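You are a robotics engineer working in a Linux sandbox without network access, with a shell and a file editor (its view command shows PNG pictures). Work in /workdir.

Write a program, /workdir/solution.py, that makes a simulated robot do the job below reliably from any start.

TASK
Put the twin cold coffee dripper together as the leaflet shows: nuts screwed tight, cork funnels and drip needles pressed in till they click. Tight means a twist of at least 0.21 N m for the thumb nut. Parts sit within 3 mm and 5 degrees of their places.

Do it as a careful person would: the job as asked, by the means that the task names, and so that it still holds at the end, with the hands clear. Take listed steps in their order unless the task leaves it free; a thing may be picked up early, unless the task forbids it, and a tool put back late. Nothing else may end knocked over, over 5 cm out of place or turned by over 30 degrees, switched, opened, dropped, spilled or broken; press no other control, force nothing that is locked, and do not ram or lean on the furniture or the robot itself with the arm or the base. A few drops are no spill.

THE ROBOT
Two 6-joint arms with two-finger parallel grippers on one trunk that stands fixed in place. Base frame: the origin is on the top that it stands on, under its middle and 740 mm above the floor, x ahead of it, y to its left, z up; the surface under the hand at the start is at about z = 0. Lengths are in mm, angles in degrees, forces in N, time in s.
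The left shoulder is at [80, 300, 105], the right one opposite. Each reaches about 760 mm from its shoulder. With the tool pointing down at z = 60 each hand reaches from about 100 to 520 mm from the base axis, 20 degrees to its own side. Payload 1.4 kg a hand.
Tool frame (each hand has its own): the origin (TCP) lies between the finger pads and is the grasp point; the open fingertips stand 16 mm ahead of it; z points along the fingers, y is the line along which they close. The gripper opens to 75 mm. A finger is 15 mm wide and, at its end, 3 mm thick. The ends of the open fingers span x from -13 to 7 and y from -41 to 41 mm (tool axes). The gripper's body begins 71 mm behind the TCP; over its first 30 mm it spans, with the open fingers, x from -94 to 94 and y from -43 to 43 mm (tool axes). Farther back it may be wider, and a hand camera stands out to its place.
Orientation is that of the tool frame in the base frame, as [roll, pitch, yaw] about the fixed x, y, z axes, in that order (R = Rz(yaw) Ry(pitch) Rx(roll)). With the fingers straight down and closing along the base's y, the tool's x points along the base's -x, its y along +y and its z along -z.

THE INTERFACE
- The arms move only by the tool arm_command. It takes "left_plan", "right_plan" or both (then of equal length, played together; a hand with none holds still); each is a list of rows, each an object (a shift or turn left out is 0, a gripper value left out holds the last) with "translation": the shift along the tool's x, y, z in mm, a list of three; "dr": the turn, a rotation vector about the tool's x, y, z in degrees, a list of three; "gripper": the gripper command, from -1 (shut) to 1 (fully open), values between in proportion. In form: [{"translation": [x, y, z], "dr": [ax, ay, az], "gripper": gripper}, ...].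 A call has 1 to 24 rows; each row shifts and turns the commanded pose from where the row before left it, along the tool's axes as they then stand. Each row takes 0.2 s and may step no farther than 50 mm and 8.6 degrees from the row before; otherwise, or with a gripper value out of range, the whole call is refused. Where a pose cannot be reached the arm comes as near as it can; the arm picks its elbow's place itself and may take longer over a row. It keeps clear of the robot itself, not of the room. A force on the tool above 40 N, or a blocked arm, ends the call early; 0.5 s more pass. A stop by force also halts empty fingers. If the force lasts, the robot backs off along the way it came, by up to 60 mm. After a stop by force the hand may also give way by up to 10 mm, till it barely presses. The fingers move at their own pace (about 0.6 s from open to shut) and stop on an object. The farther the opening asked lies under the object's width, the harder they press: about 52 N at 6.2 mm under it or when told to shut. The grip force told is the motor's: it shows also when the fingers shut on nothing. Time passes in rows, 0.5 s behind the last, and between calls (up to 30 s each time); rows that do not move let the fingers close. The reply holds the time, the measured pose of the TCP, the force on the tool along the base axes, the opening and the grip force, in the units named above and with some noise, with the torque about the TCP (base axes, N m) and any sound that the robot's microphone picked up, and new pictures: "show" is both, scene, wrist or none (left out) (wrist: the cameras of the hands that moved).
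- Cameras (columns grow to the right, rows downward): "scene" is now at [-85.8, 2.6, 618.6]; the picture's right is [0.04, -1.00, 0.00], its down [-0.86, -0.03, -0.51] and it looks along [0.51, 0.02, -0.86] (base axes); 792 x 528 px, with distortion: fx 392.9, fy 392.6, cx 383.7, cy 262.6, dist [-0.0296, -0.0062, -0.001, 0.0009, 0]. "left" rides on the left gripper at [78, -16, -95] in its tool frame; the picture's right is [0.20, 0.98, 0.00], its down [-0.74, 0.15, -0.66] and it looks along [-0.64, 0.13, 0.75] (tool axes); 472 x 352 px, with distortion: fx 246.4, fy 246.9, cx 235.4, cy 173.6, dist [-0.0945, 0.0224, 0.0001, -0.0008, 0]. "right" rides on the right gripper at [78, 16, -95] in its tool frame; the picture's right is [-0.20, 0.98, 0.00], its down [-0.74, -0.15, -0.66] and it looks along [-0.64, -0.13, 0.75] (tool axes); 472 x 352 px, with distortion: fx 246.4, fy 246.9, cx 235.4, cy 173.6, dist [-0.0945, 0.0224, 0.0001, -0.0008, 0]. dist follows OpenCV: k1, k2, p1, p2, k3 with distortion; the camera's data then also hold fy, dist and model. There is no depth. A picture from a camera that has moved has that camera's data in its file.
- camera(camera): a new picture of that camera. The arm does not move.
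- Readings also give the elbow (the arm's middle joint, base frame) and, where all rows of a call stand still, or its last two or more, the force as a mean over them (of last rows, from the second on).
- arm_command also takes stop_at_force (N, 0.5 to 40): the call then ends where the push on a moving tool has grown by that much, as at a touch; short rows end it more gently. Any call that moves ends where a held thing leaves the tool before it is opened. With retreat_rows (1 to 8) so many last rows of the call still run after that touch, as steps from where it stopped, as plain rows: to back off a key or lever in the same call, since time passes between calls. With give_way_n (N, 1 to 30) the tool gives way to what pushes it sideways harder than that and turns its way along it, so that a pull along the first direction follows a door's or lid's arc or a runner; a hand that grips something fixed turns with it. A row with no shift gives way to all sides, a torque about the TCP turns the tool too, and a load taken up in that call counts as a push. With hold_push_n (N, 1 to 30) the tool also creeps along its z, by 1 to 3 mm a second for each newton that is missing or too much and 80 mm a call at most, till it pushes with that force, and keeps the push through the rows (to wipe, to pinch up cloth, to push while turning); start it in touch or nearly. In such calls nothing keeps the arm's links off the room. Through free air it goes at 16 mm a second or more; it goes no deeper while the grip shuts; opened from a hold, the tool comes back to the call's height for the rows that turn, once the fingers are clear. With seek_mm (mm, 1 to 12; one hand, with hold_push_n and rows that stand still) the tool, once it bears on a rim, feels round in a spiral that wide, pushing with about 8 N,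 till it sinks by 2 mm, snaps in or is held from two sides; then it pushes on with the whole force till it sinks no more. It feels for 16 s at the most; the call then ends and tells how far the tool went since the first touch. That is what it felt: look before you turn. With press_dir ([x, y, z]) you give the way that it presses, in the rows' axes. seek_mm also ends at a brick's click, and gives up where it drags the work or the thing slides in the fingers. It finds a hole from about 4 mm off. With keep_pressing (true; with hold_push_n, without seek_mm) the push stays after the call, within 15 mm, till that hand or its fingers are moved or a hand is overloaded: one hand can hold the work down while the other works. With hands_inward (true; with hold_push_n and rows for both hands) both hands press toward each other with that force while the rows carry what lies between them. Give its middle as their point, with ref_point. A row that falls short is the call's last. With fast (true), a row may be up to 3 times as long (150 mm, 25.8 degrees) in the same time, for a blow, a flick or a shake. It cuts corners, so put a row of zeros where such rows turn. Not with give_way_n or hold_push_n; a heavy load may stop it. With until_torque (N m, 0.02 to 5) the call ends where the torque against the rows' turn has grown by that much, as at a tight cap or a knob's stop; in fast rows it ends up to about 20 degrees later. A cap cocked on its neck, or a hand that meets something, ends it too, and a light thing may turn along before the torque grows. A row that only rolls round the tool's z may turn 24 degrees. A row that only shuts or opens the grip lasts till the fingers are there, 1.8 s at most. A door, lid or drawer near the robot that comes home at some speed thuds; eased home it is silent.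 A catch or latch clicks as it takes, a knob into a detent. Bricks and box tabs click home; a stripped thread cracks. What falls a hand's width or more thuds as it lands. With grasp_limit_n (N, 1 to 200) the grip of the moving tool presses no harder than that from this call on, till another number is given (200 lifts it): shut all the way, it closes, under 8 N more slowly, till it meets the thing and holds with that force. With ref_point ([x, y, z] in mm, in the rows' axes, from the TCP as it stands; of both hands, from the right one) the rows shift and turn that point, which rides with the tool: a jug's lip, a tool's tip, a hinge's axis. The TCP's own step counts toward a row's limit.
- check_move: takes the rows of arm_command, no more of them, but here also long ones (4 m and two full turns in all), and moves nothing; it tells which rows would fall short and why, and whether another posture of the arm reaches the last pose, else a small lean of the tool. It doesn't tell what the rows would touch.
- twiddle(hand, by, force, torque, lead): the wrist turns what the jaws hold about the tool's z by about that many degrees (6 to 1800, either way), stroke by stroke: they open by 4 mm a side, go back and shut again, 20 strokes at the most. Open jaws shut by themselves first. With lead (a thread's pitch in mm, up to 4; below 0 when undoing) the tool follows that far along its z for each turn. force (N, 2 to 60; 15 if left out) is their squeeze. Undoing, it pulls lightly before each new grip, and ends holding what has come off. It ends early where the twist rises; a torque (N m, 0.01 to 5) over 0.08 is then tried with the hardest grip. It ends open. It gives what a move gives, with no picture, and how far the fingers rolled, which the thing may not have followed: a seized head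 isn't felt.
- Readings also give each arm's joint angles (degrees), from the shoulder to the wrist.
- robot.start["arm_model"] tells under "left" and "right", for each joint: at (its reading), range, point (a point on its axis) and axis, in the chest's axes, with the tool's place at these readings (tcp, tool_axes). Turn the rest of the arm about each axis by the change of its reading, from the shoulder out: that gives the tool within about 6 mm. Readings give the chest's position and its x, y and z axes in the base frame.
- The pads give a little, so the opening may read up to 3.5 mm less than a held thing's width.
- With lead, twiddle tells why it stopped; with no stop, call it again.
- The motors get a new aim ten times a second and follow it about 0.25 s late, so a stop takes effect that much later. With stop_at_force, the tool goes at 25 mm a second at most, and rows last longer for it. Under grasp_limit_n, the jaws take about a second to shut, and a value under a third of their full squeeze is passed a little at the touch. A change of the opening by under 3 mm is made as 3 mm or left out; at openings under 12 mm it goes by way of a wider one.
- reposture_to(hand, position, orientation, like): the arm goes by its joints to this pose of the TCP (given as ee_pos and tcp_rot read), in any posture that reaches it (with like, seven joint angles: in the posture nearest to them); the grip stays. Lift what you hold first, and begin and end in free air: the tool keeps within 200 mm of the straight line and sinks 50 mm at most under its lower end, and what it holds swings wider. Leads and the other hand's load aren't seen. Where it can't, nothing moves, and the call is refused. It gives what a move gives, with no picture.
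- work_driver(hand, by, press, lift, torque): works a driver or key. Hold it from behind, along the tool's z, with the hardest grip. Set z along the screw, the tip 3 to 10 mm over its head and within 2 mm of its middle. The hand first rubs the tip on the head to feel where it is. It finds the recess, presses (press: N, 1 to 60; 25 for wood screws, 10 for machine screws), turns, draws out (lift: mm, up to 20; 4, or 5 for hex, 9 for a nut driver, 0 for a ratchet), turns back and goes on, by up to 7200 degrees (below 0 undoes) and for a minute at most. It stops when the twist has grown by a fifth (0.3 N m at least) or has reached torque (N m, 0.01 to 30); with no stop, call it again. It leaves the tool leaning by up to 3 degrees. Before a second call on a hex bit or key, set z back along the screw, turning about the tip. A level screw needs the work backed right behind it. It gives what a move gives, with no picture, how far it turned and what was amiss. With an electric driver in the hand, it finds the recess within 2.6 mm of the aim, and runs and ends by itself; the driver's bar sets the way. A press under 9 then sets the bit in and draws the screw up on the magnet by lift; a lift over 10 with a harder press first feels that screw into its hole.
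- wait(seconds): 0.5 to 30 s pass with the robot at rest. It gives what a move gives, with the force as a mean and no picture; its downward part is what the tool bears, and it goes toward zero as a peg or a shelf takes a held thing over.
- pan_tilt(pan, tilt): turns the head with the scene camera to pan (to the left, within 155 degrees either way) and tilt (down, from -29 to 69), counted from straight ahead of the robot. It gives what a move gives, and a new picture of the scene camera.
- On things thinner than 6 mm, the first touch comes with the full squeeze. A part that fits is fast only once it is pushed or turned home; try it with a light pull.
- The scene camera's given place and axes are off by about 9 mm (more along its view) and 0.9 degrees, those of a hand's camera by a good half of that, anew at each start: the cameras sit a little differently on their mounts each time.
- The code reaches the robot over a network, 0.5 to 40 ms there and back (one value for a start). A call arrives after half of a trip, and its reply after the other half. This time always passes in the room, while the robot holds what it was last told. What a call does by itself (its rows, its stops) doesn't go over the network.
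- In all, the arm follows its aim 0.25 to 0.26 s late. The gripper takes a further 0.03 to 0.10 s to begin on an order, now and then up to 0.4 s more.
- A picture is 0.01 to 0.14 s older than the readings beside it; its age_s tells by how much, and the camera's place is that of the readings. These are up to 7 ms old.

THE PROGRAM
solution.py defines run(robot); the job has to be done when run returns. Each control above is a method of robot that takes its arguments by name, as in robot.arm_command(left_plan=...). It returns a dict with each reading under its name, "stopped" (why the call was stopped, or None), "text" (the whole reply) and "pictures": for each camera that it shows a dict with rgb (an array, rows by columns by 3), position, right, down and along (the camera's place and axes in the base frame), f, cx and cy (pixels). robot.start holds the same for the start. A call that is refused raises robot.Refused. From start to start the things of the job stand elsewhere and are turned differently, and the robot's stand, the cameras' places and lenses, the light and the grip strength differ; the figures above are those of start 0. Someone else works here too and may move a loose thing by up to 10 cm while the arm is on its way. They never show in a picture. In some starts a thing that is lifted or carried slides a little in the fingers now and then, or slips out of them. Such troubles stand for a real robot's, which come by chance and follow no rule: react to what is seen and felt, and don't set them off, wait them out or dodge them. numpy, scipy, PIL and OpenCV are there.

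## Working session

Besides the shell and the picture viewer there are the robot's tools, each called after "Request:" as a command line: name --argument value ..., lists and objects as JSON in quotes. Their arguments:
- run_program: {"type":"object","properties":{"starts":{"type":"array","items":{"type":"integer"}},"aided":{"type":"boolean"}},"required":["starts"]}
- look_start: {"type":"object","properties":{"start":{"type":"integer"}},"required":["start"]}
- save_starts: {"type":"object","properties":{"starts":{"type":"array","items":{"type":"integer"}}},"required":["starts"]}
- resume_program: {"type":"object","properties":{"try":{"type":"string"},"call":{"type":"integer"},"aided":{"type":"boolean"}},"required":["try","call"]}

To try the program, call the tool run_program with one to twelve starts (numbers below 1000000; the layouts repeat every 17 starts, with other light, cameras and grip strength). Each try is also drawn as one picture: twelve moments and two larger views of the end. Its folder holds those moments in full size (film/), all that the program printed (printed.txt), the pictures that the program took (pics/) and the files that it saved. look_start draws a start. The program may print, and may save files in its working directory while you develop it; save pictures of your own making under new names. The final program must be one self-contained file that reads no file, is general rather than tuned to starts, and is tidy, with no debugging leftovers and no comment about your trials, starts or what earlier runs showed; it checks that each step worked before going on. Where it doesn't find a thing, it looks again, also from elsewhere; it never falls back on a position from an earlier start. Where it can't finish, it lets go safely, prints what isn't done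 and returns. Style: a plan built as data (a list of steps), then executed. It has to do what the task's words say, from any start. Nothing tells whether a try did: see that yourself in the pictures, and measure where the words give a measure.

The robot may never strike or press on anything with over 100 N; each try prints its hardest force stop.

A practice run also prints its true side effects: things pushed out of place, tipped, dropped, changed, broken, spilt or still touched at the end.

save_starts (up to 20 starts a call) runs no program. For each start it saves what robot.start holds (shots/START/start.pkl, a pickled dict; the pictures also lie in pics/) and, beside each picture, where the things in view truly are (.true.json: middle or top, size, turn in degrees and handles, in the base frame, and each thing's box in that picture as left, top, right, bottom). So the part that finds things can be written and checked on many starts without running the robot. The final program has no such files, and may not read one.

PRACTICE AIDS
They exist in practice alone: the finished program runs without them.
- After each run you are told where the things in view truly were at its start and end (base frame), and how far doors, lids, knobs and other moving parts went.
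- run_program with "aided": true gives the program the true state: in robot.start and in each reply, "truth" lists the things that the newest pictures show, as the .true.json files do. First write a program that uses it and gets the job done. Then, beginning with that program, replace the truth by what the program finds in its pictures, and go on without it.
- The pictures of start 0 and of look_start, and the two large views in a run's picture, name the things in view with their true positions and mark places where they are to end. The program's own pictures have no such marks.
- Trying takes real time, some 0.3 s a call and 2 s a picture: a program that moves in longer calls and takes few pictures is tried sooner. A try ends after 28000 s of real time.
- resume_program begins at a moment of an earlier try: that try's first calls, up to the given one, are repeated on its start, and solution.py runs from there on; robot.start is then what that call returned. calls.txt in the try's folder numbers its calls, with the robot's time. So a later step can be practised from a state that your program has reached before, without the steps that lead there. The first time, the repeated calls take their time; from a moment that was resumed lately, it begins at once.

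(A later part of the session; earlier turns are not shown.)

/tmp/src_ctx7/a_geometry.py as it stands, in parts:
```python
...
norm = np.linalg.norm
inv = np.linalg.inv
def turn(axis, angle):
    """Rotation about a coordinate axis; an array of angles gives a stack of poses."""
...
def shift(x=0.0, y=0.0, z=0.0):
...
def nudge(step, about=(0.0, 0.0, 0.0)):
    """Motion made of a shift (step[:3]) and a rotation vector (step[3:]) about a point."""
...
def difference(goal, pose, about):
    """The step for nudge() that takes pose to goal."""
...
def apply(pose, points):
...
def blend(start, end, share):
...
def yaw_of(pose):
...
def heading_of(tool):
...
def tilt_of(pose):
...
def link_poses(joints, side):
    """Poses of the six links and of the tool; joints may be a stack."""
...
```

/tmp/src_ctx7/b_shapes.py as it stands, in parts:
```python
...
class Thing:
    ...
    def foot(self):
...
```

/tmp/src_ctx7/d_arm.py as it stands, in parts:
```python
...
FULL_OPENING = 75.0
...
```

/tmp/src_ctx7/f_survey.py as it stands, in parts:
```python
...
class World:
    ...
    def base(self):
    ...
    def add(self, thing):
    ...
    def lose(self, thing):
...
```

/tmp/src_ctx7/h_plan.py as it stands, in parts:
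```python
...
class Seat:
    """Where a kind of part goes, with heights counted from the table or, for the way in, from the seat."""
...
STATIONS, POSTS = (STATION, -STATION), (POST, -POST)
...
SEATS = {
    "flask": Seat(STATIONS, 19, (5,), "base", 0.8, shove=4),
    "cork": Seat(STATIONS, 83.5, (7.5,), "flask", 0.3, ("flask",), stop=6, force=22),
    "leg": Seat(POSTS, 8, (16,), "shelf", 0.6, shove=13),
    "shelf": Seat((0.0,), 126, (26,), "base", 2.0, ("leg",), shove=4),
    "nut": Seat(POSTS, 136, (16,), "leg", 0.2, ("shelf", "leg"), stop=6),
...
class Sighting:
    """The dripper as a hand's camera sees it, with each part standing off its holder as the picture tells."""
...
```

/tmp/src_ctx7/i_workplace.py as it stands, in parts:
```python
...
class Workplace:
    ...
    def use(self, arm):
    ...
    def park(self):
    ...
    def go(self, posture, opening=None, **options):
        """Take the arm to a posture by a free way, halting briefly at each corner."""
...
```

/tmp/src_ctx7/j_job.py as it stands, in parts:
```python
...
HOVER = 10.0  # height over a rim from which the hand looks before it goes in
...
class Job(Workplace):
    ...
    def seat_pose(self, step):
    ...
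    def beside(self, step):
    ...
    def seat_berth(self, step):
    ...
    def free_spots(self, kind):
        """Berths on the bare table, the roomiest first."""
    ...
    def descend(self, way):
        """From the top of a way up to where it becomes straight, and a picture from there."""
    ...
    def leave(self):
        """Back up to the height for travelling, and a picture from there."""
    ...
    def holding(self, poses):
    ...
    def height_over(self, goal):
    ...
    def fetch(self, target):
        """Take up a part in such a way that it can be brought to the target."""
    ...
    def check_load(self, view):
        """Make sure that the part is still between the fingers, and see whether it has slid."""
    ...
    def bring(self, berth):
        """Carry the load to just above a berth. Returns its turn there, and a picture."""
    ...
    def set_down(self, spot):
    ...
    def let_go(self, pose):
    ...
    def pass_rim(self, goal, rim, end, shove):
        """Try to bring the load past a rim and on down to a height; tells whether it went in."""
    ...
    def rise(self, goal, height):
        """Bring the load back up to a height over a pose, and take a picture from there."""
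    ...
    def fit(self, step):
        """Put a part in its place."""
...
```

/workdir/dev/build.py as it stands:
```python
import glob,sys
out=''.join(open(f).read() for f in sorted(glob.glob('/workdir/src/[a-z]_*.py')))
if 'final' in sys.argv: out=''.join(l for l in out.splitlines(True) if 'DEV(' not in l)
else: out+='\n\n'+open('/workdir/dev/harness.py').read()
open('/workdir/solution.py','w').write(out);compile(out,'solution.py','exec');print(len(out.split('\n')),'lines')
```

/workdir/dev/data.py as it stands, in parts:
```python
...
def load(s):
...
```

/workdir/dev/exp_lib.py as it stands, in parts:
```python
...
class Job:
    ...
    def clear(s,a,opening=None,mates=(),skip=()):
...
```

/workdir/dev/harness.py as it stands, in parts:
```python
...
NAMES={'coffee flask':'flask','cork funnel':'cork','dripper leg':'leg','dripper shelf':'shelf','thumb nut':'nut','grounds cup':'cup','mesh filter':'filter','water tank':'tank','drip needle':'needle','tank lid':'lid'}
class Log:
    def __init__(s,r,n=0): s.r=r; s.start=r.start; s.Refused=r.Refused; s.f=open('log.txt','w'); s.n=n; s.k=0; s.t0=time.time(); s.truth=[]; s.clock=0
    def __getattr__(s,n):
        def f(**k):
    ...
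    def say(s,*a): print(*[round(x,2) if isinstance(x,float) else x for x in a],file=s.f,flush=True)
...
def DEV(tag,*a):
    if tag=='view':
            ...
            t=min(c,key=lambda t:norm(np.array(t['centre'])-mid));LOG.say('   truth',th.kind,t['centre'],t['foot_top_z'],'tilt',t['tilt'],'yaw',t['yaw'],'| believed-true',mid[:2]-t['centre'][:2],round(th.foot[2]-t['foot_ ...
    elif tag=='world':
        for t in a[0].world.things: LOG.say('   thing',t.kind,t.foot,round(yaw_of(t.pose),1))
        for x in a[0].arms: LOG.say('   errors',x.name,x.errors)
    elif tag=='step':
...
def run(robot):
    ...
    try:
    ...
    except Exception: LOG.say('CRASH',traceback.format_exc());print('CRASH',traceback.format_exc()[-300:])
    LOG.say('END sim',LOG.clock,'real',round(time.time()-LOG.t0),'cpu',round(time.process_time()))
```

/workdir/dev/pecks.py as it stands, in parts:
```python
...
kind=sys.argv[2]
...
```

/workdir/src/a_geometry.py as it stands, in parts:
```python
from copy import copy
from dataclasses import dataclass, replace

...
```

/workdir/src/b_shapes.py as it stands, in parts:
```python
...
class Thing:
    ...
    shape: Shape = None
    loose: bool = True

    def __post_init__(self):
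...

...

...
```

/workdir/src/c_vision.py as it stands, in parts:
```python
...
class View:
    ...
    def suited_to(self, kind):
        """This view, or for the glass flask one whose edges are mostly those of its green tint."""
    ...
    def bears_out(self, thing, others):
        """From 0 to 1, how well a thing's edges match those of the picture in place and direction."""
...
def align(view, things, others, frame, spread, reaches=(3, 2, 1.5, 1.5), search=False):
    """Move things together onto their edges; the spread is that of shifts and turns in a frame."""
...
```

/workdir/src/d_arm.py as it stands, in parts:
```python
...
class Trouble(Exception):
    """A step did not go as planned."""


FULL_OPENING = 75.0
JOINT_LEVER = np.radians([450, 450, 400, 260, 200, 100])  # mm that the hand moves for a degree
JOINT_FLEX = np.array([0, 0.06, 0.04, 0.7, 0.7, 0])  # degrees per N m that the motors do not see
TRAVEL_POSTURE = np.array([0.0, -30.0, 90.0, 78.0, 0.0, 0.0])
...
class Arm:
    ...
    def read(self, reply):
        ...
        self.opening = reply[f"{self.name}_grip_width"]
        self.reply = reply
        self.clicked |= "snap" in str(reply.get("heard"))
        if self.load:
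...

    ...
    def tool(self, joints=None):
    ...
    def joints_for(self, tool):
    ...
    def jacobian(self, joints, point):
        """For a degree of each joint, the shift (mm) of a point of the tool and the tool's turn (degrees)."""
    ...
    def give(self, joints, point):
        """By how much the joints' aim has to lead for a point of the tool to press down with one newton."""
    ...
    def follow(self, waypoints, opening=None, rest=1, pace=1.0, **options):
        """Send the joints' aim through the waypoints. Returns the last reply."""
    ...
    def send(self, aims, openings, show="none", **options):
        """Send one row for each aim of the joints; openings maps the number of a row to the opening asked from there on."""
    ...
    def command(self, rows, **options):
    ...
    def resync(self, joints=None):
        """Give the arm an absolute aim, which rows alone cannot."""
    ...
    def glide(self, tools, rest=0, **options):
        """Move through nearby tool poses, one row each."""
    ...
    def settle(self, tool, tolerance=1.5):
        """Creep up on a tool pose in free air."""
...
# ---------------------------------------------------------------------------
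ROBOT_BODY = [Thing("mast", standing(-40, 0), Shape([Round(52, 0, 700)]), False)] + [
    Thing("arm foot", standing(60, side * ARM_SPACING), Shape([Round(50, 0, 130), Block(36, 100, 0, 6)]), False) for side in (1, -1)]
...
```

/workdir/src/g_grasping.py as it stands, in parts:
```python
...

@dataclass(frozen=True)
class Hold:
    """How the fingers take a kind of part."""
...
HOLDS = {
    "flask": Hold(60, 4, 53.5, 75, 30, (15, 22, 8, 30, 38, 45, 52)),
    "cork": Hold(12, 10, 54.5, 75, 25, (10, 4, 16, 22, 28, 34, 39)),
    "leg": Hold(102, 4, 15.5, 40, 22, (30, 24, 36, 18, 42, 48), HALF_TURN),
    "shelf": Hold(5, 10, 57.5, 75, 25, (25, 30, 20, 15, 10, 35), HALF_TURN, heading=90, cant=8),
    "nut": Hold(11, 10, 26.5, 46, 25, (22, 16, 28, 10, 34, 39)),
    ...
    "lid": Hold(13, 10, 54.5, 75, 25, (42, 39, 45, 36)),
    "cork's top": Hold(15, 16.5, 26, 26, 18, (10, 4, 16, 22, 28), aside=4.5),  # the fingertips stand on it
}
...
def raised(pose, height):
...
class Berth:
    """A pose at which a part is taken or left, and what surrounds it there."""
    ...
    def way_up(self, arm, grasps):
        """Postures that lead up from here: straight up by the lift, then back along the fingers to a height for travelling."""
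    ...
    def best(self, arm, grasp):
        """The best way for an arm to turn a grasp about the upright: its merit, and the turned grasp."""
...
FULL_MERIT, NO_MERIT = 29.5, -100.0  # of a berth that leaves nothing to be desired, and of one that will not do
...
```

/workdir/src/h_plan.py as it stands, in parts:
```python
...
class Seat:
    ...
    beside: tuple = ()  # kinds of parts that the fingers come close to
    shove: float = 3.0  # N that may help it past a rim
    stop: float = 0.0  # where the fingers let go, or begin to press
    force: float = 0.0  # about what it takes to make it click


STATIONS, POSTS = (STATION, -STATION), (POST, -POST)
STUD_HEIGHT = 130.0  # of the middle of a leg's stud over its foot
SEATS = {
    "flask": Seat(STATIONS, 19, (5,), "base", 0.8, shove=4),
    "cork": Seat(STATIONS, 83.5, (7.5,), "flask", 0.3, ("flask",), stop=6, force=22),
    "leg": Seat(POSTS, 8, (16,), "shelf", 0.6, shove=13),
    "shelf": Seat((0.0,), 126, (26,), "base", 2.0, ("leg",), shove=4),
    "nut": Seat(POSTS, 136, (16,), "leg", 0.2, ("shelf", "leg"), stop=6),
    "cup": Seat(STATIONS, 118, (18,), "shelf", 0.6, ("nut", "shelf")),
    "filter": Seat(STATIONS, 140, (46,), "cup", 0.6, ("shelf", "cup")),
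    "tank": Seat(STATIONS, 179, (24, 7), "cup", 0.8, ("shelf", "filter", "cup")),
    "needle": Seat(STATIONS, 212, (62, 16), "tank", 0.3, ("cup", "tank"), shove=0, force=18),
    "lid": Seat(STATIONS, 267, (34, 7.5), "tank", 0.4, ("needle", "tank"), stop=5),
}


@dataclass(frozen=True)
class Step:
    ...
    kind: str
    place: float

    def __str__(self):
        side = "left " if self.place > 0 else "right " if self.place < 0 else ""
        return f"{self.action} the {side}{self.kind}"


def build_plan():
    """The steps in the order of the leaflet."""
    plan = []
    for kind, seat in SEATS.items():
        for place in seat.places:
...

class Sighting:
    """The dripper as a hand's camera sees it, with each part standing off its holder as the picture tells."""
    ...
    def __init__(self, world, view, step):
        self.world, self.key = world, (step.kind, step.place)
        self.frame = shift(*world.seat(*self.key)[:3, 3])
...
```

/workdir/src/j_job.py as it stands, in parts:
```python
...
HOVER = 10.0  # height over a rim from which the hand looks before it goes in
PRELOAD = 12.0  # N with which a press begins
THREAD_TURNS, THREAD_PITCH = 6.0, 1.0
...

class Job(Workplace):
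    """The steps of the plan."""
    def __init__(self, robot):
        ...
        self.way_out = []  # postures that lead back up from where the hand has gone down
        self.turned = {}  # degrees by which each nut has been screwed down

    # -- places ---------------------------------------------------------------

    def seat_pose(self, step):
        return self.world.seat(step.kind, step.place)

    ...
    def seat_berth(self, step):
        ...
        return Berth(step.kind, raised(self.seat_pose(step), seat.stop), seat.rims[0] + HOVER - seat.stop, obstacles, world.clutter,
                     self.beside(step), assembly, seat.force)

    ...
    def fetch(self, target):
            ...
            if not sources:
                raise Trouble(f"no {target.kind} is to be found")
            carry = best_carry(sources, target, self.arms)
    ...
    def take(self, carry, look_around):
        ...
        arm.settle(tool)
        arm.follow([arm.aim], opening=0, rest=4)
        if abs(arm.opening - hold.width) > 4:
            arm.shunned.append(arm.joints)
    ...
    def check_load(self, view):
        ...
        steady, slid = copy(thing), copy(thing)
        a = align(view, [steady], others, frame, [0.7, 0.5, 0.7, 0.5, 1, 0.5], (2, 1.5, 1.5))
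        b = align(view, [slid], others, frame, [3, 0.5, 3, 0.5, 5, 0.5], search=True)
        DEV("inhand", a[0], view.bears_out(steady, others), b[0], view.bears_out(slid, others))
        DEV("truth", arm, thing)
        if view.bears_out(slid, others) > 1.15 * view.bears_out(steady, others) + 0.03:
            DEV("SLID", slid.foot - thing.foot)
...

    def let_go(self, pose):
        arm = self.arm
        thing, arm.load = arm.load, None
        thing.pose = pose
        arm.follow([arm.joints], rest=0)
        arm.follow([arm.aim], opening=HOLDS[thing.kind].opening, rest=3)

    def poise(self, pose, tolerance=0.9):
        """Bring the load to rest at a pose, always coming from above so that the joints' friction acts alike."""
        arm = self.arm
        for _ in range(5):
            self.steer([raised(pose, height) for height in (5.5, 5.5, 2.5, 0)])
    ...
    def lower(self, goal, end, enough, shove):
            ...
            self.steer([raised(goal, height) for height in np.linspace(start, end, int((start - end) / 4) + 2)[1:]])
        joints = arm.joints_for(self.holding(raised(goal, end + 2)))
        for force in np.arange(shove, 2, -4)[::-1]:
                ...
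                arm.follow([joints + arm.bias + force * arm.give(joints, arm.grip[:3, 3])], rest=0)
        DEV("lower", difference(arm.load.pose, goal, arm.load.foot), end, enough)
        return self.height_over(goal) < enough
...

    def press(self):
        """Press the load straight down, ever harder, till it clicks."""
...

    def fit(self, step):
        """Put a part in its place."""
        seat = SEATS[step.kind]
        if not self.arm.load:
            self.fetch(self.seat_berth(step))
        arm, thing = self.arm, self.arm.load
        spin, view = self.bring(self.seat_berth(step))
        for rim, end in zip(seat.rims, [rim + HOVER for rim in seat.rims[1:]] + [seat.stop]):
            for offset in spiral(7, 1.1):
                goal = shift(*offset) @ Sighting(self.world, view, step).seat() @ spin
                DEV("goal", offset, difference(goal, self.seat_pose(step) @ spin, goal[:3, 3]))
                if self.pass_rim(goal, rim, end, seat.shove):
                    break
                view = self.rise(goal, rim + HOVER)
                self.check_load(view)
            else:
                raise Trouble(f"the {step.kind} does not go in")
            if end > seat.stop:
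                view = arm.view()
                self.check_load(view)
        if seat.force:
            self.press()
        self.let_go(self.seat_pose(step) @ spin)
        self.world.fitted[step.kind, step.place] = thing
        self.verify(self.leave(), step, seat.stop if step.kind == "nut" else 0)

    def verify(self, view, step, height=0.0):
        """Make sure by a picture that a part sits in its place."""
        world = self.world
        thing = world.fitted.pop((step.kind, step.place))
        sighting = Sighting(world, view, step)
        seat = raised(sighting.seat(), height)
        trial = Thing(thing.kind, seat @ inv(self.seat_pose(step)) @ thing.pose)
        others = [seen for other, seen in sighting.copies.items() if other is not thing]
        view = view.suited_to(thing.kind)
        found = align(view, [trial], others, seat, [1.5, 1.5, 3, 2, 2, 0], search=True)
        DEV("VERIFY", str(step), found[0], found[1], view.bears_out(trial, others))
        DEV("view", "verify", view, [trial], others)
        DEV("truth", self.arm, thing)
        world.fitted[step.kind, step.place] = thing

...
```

```bash
cd /workdir; cat > dev/ed.py <<'E'
def sub(f,a,b,n=1):
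    f=f if '/' in f else __import__('glob').glob(f'/workdir/src/{f}_*.py')[0]
    s=open(f).read();assert s.count(a)>=1,(f,a);assert n!=1 or s.count(a)==1,(f,a,s.count(a));open(f,'w').write(s.replace(a,b))
def between(f,a,b,new):
    f=f if '/' in f else __import__('glob').glob(f'/workdir/src/{f}_*.py')[0]
    s=open(f).read();assert s.count(a)==1,(f,a,s.count(a));i=s.index(a);j=s.index(b,i+1) if b else len(s);open(f,'w').write(s[:i]+new+s[j:])
E
python3 - <<'E'
exec(open('/workdir/dev/ed.py').read())
sub('b',"    loose: bool = True\n","")
sub('d',", False)",")",0)
sub('a',"from copy import copy\n","from contextlib import suppress\nfrom copy import copy\n")
sub('g','''Hold(15, 16.5, 26, 26, 18, (10, 4, 16, 22, 28), aside=4.5)''','''Hold(17, 16.5, 26, 26, 18, (10, 4, 16, 22, 28), aside=4.5)''')
between('h','''    shove: float = 3.0''','''STATIONS, POSTS''','''    shove: float = 3.0  # N that may help it past a rim
    lead: float = 0.0  # by how much the hand's camera sees the place too near
    stop: float = 0.0  # where the fingers let go
    rest: float = 0.0  # where it then stays till it is fastened
    fastening: str = None  # the action that fastens it
    handle: str = None  # how it is held for that, if not as it is carried


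''')
between('h','''SEATS = {''','''@dataclass(frozen=True)
class Step''','''SEATS = {
    "flask": Seat(STATIONS, 19, (5,), "base", 0.8, shove=4, lead=0.7),
    "cork": Seat(STATIONS, 83.5, (7.5,), "flask", 0.3, ("flask",), stop=6, rest=6.5, fastening="press", handle="cork's top"),
    "leg": Seat(POSTS, 8, (16,), "shelf", 0.6, shove=6, lead=1.8),
    "shelf": Seat((0.0,), 126, (26,), "base", 2.0, ("leg",), shove=4, lead=-1.0),
    "nut": Seat(POSTS, 136, (16,), "leg", 0.2, ("shelf", "leg"), stop=6, rest=6, fastening="tighten"),
    "cup": Seat(STATIONS, 118, (18,), "shelf", 0.6, ("nut", "shelf")),
    "filter": Seat(STATIONS, 140, (46,), "cup", 0.6, ("shelf", "cup"), lead=1.0),
    "tank": Seat(STATIONS, 179, (24, 7), "cup", 0.8, ("shelf", "filter", "cup")),
    "needle": Seat(STATIONS, 212, (62, 16), "tank", 0.3, ("cup", "tank"), shove=0, lead=0.5, rest=1, fastening="press"),
    "lid": Seat(STATIONS, 267, (34, 7.5), "tank", 0.4, ("needle", "tank"), stop=5),
}


''')
sub('h','''    place: float

    def __str__''','''    place: float

    @property
    def key(self):
        return self.kind, self.place

    def __str__''')
between('h','''    plan = []
''','''class Sighting''','''    return [Step(action, kind, place) for kind, seat in SEATS.items() for place in seat.places for action in ("fit", seat.fastening) if action]


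''')
sub('h',"self.world, self.key = world, (step.kind, step.place)","self.world, self.key = world, step.key")

between('j','''PRELOAD = 12.0''','''class Job''','''PRESSING_FORCES = (19, 19, 19, 22, 22, 26, 26, 30)  # N, one after the other
PRELOAD = 12.0  # N with which a press begins
THREAD_TURNS, THREAD_PITCH = 6.0, 1.0
TIGHT_TWIST = 0.30  # N m; safely over what is asked, and under that at which the fingers slip
SEAT_TOLERANCE = np.array([4.5, 4.5, 3.5, 4, 4, 9])  # by how much a part may seem to be off its place


def spiral(count):
    """Offsets along and across the camera's view that cover ever more ground around the middle."""
    return [np.sqrt(k) * np.array([1.4 * np.cos(2.4 * k), 0.8 * np.sin(2.4 * k), 0]) for k in range(count)]


''')
sub('j',"self.beside(step), assembly, seat.force)","self.beside(step), assembly)")
sub('j',"return self.world.seat(step.kind, step.place)","return self.world.seat(*step.key)")
between('j','''    def let_go(self, pose):''','''    def poise''','''    def let_go(self, pose):
        thing, self.arm.load = self.arm.load, None
        thing.pose = pose
        self.release(HOLDS[thing.kind].opening)

    def release(self, opening):
        """Take the strain off the arm, then open the fingers."""
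        self.arm.follow([self.arm.joints], rest=0)
        self.arm.follow([self.arm.aim], opening=opening, rest=3)

''')
between('j','''        joints = arm.joints_for(self.holding(raised(goal, end + 2)))''','''        DEV("lower"''','''        if shove and self.height_over(goal) > enough:
            DEV("shove", shove, self.height_over(goal))
            joints = arm.joints_for(self.holding(raised(goal, end + 2)))
            arm.follow([joints + arm.bias + shove * arm.give(joints, arm.grip[:3, 3])], rest=0)
''')
between('j','''    def press(self):''',None,'''    def fit(self, step):
        """Put a part in its place."""
        seat = SEATS[step.kind]
        if step.key in self.world.fitted:
            return
        if not self.arm.load:
            self.fetch(self.seat_berth(step))
        arm, thing = self.arm, self.arm.load
        spin, view = self.bring(self.seat_berth(step))
        arm.clicked = False
        for rim, end in zip(seat.rims, [rim + HOVER for rim in seat.rims[1:]] + [seat.stop]):
            for offset in spiral(8):
                goal = Sighting(self.world, view, step).seat() @ spin
                DEV("goal", offset, difference(goal, self.seat_pose(step) @ spin, goal[:3, 3]))
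                goal = shift(*apply(turn(Z, heading_of(arm.tool())), offset + [seat.lead, 0, 0])) @ goal
                if self.pass_rim(goal, rim, end, seat.shove):
                    break
                view = self.rise(goal, rim + HOVER)
                self.check_load(view)
            else:
                raise Trouble(f"the {step.kind} does not go in")
            if end > seat.stop:
                view = arm.view()
                self.check_load(view)
        self.world.fitted[step.key] = thing
        self.turned[thing] = 0.0
        if arm.clicked:
            self.fastened.add(thing)
        self.let_go(raised(self.seat_pose(step), seat.rest * (not arm.clicked)) @ spin)
        self.verify(self.leave(), step)

    def verify(self, view, step):
        """Make sure by a picture that a part sits in its place; if it does not, it counts as a loose part again."""
        world = self.world
        thing = world.fitted.pop(step.key)
        sighting = Sighting(world, view, step)
        expected = sighting.seat() @ inv(self.seat_pose(step)) @ thing.pose
        view, others = view.suited_to(thing.kind), [seen for other, seen in sighting.copies.items() if other is not thing]
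        seated, astray = Thing(thing.kind, expected), Thing(thing.kind, expected)
        align(view, [seated], others, expected, [1.5, 1.5, 1.5, 1, 1, 0], search=True)
        off, _ = align(view, [astray], others, expected, [3, 3, 6, 4, 4, 0], search=True)
        DEV("VERIFY", str(step), off, view.bears_out(seated, others), view.bears_out(astray, others))
        DEV("view", "verify", view, [astray], others)
        DEV("truth", self.arm, thing)
        if clearly_better(view, astray, seated, others) and (np.abs(off) > SEAT_TOLERANCE).any():
            thing.pose = thing.pose @ nudge(off)
            raise Trouble(f"the {thing.kind} sits askew")
        if view.bears_out(seated, others) < 0.2:
            world.lose(thing)
            raise Trouble(f"the {thing.kind} is not in its place")
        world.fitted[step.key] = thing

    # -- fastening --------------------------------------------------------------

    def fastening_berth(self, step, force=0.0):
        world, thing = self.world, self.world.fitted[step.key]
        return Berth(SEATS[step.kind].handle or step.kind, shift(*thing.foot) @ turn(Z, yaw_of(world.base.pose)), 18,
                     world.things, world.clutter, [thing] + self.beside(step), force=force)

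    def approach(self, step, berth, arm, grasp):
        """Bring the hand down to a part that is in its place; returns its berth as the camera sees it."""
        self.use(arm)
        way = berth.way_up(arm, grasp)
        self.go(way[-1], HOLDS[berth.kind].opening)
        seen = Sighting(self.world, self.descend(way), step).seat()
        berth = replace(berth, pose=seen @ inv(self.seat_pose(step)) @ berth.pose)
        self.way_out = berth.way_up(arm, grasp)
        arm.glide([raised(berth.pose, height) @ grasp for height in (10, 5, 1)])
        arm.settle(berth.pose @ grasp)
        return berth

    def close_on(self, kind):
        arm = self.arm
        arm.follow([arm.aim], opening=0, rest=4)
        if abs(arm.opening - HOLDS[kind].width) > 4:
            arm.shunned.append(arm.joints)
            raise Trouble(f"the fingers did not close on the {kind}")

    def press(self, step):
        """Press a part in till it clicks."""
        self.fit(step)
        thing = self.world.fitted[step.key]
        if thing in self.fastened:
            return
        berth = self.fastening_berth(step, PRESSING_FORCES[3])
        hold, carry = HOLDS[berth.kind], best_carry([berth], berth, self.arms)
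        if carry is None:
            raise Trouble(f"neither hand can press the {step.kind}")
        self.approach(step, berth, carry.arm, carry.grasp)
        if hold.width < hold.opening:
            self.close_on(berth.kind)
        arm, start = self.arm, self.arm.joints
        with suppress(Trouble):  # under this strain the arm may count as blocked; the click alone tells
            self.bear_down(hold.pads)
        if arm.clicked:
            self.fastened.add(thing)
            thing.pose = self.seat_pose(step)
        arm.resync(arm.joints_for(blend(arm.tool(start), arm.tool(), 0.5)))
        self.release(hold.opening)
        view = self.leave()
        if thing not in self.fastened:
            arm.shunned.append(start)
            self.verify(view, step)
            raise Trouble(f"the {step.kind} did not click")

    def bear_down(self, point):
        """Press straight down with a point of the tool, ever harder, till something clicks."""
        arm, start = self.arm, self.arm.joints
        give, arm.clicked = arm.give(start, point), False
        arm.follow([start + share * PRELOAD * give for share in (0.5, 0.5, 1)], rest=0)
        way, spin = (give @ arm.jacobian(start, point)).reshape(2, 3) @ link_poses(arm.aim, arm.side)[-1][:3, :3]
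        for force in PRESSING_FORCES:
            if not arm.clicked:
                arm.command([{"dr": (0.7 * spin).tolist()}] * 3, hold_push_n=force, press_dir=(way / norm(way)).tolist())
                DEV("press", force, apply(arm.tool(), point) - apply(arm.tool(start), point))

    def best_stroke(self, berth):
        """The arm and the grasp for the longest clockwise stroke about a nut, and its length."""
        turns, options = np.arange(350, -1, -10.0), []
        for rank, arm in enumerate(self.arms):
            for lean in HOLDS["nut"].leans[:4]:
                grasps = turn(Z, turns) @ HOLDS["nut"].grasp(lean)
                merits = berth.merits(arm, grasps)
                for steps in range(4, 15):
                    worst = np.min([np.roll(merits, -k) for k in range(steps + 1)], 0)
                    options.append((4 * steps + worst.max() - 6 * rank - 0.3 * abs(lean - 22), arm, grasps[worst.argmax()], 10.0 * steps))
        merit, arm, grasp, stroke = max(options, key=lambda option: option[0])
        if merit < NO_MERIT:
            raise Trouble("neither hand can turn the nut")
        DEV("stroke", arm.name, merit, 180 - tilt_of(grasp), heading_of(grasp), stroke)
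        return arm, grasp, stroke

    def tighten(self, step):
        """Screw a nut down stroke by stroke, till the wrist feels that it is tight."""
        self.fit(step)
        nut, hold, berth = self.world.fitted[step.key], HOLDS["nut"], self.fastening_berth(step)
        if nut in self.fastened:
            return
        arm, grasp, stroke = self.best_stroke(berth)
        berth = self.approach(step, berth, arm, grasp)
        seat = raised(berth.pose, -self.nut_height(nut))

        def swing(start, end, pace, opening, pause, rest):
            """Set the fingers, wait so many rows for them, and turn the hand about the nut."""
            angles = np.linspace(start, end, int(np.ceil(abs(end - start) / pace)) + 1)[1:]
            aims = arm.joints_for(raised(seat, self.nut_height(nut) - 0.5) @ turn(Z, -angles) @ grasp) + arm.bias
            arm.send([arm.aim] * pause + [*aims] + [aims[-1]] * rest, {0: opening}, fast=True)

        idle, twist, angle = [0.055], 0.0, 0.0  # idle: the twists that the joints' friction alone shows
        limit = max(self.turned[nut], 360 * THREAD_TURNS) + 400
        while twist < TIGHT_TWIST and self.turned[nut] < limit:
            if angle > stroke - 5:
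                swing(angle, 0, 23, hold.opening - 6, 2, 1)
                angle = 0.0
            free = 360 * THREAD_TURNS - 120 - self.turned[nut]
            by = min(stroke - angle, free if free > 24 else 24 if twist < 0.07 else 9 if twist < 0.18 else 5)
            swing(angle, angle + by, 17, 0, 0 if angle else 3, 2)
            angle, self.turned[nut] = angle + by, self.turned[nut] + by
            nut.pose = raised(self.seat_pose(step), self.nut_height(nut))
            if abs(arm.opening - hold.width) > 4:
                raise Trouble("the fingers lost the nut")
            if free > 24:
                idle.append(arm.twist)
            twist = arm.twist - np.median(idle)
            DEV("twist", self.turned[nut], twist, arm.aim - arm.joints, arm.reply[f"{arm.name}_moment"], arm.opening)
        if twist >= TIGHT_TWIST:
            self.fastened.add(nut)
        self.way_out = replace(berth, pose=seat).way_up(arm, turn(Z, -angle) @ grasp)
        arm.follow([arm.aim], opening=hold.opening, rest=3)
        view = self.leave()
        if nut not in self.fastened:
            self.verify(view, step)
            raise Trouble("the nut does not get tight")

    def nut_height(self, nut):
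        return THREAD_PITCH * max(0.0, THREAD_TURNS - self.turned[nut] / 360)

    # -- when things go wrong -----------------------------------------------------

    def recover(self):
        """Relax the arm and bring it up into free air, with whatever it still holds."""
        arm = self.arm
        arm.resync()
        if arm.load and abs(arm.opening - HOLDS[arm.load.kind].width) > 5:
            self.world.lose(arm.load)
            arm.load = None
        if not arm.load:
            arm.follow([arm.aim], opening=min(FULL_OPENING, max(arm.opening + 16, 34)), rest=3)
        if len(self.way_out):
            self.leave()

    def attempt(self, step, tries=8):
        for number in range(1, tries + 1):
            try:
                if number > 1:
                    self.recover()
                DEV("step", self, step)
                return getattr(self, step.action)(step)
            except Trouble as trouble:
                DEV("TROUBLE", str(step), trouble)
                if number == tries or isinstance(trouble, DeadEnd):
                    raise

    def withdraw(self):
        """Put down what is still in the hand, and get the hands clear."""
        for _ in range(3):
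            with suppress(Trouble):
                self.recover()
                arm = self.arm
                for spot in self.free_spots(arm.load.kind) if arm.load else ():
                    if arm.load and spot.best(arm, inv(arm.grip))[0] > NO_MERIT:
                        self.set_down(spot)
                return self.park()
''')
sub('j','''        self.turned = {}  # degrees by which each nut has been screwed down
''','''        self.turned = {}  # degrees by which each nut has been screwed down
        self.fastened = set()  # the parts that have clicked or are tight
''')
between('j','''        arm.follow([arm.aim], opening=0, rest=4)
        if abs(arm.opening - hold.width) > 4:''','''        slip = ''','''        self.close_on(thing.kind)
''')
sub('j','''        if view.bears_out(slid, others) > 1.15 * view.bears_out(steady, others) + 0.03:''','''        if clearly_better(view, slid, steady, others):''')
sub('j','''        a = align(view, [steady]''','''        align(view, [steady]''')
sub('j','''        b = align(view, [slid]''','''        align(view, [slid]''')
sub('j','''DEV("inhand", a[0], view.bears_out(steady, others), b[0], view.bears_out(slid, others))''','''DEV("inhand", *[x for t in (steady, slid) for x in (difference(inv(frame) @ t.pose, inv(frame) @ thing.pose, np.zeros(3)), view.bears_out(t, others))])''')
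sub('j','''class Job(Workplace):''','''def clearly_better(view, thing, rival, others):
    return view.bears_out(thing, others) > 1.15 * view.bears_out(rival, others) + 0.03


class Job(Workplace):''')
sub('j','''                raise Trouble(f"no {target.kind} is to be found")''','''                raise DeadEnd(f"no {target.kind} is to be found")''')
sub('d','''    """A step did not go as planned."""
''','''    """A step did not go as planned."""


class DeadEnd(Trouble):
    """A step cannot be done, and trying it again would not help."""
''')
sub('d','''        self.reply = reply
''','''        self.twist = reply[f"{self.name}_moment"][Z]
        self.reply = reply
''')
sub('dev/harness.py',"    LOG.say('END sim'","    LOG.say('FINAL',[(NAMES.get(t['name'],t['name']),t['centre'],t['tilt']) for t in LOG.truth])\n    LOG.say('END sim'")
E
grep -n "wait\|def heading_of" src/*.py | head; python3 dev/build.py; python3 -c "
import pickle;log=pickle.load(open('/workdir/runs/034_start0/log.pkl','rb'));print(log[0][2]['truth'][0]);print([t['name'] for t in log[0][2]['truth']])"
```

```text
src/a_geometry.py:72:def heading_of(tool):
src/j_job.py:389:            """Set the fingers, wait so many rows for them, and turn the hand about the nut."""
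2198 lines
{'name': 'dripper shelf', 'centre': [245.0, -30.0, 17.0], 'size': [264.0, 58.0, 10.0], 'yaw': -90.0, 'tilt': 0, 'foot_top_z': [12.0, 22.0]}
['dripper shelf', 'dripper leg', 'coffee flask', 'grounds cup', 'mesh filter', 'water tank', 'tank lid', 'dripper leg', 'coffee flask', 'grounds cup', 'mesh filter', 'water tank', 'tank lid', 'cork funnel', 'thumb nut', 'drip needle']
```

```bash
cd /workdir; python3 - <<'E'
exec(open('/workdir/dev/ed.py').read())
sub('j','''        idle, twist, angle = [0.055], 0.0, 0.0  # idle: the twists that the joints' friction alone shows
''','''        idle, twists, angle = [0.055], [0.0], 0.0  # idle: the twists that the joints' friction alone shows
''')
sub('j',"while twist < TIGHT_TWIST and self.turned[nut] < limit:","while nut not in self.fastened and self.turned[nut] < limit:")
sub('j',"24 if twist < 0.07 else 9 if twist < 0.18 else 5)","24 if twists[-1] < 0.07 else 9 if twists[-1] < 0.18 else 5)")
between('j','''            twist = arm.twist - np.median(idle)''','''        self.way_out = replace(berth, pose=seat)''','''            twists.append(arm.twist - np.median(idle))
            DEV("twist", self.turned[nut], twists[-1], arm.aim - arm.joints, arm.reply[f"{arm.name}_moment"], arm.opening)
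            if twists[-1] > TIGHT_TWIST or np.mean(twists[-8:]) > LEAST_TWIST:
                self.fastened.add(nut)
''')
sub('j','''TIGHT_TWIST = 0.30  # N m; safely over what is asked, and under that at which the fingers slip
''','''TIGHT_TWIST = 0.30  # N m; safely over what is asked, and under that at which the fingers slip
LEAST_TWIST = 0.25  # as the mean of many readings, where the fingers do slip
''')
sub('dev/harness.py',"    LOG.say('FINAL',","    if not conf.get('resume'): LOG.pan_tilt(pan=float(np.degrees(np.arctan2([-30,70,70,270,-80,270,-230,170,70,270,20,-30,70,270,270,170,270][int(os.getcwd().split('start')[-1])%17 if 'start' in os.getcwd() else 0],450))),tilt=48.)\n    LOG.say('FINAL',")
E
python3 dev/build.py; echo "{}" > dev/conf.txt
head -c 600 runs/039_start4/calls.txt; python3 - <<'E'
import re
s=open('/workdir/dev/harness.py').read()
print([l for l in s.splitlines() if 'getcwd' in l])
E
```

```text
2200 lines
1 1.0 s reposture_to
2 6.3 s arm_command
3 8.3 s arm_command
4 9.2 s reposture_to
5 14.5 s arm_command
6 16.1 s arm_command
7 17.1 s pan_tilt
8 18.6 s pan_tilt
9 20.6 s pan_tilt
10 33.3 s arm_command
11 36.9 s arm_command
12 42.8 s arm_command
13 45.6 s arm_command
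14 47.7 s arm_command
15 53.6 s arm_command
16 58.0 s arm_command
17 63.4 s arm_command
18 66.6 s arm_command
19 72.4 s arm_command
20 75.1 s arm_command
21 78.1 s arm_command
22 87.5 s arm_command
23 90.7 s arm_command
24 96.1 s arm_command
25 97.9 s arm_command
26 100.2 s arm_command
27 101.6 s arm_command
28 102.3 s arm_command
2["    if not conf.get('resume'): LOG.pan_tilt(pan=float(np.degrees(np.arctan2([-30,70,70,270,-80,270,-230,170,70,270,20,-30,70,270,270,170,270][int(os.getcwd().split('start')[-1])%17 if 'start' in os.getcwd() else 0],450))),tilt=48.)"]
```

```bash
cd /workdir; python3 - <<'E'
s=open('dev/harness.py').read()
L=[l if 'getcwd' not in l else "    if not conf.get('resume'): LOG.pan_tilt(pan=float(np.degrees(np.arctan2(LOG.y0,450))),tilt=48.)" for l in s.splitlines()]
s='\n'.join(L)+'\n'
s=s.replace("s.clock=0\n","s.clock=0; s.y0=0\n").replace("    elif tag=='world':\n","    elif tag=='world':\n        LOG.y0=a[0].world.base.foot[1]\n")
open('dev/harness.py','w').write(s)
E
python3 dev/build.py
```

```text
2201 lines
```

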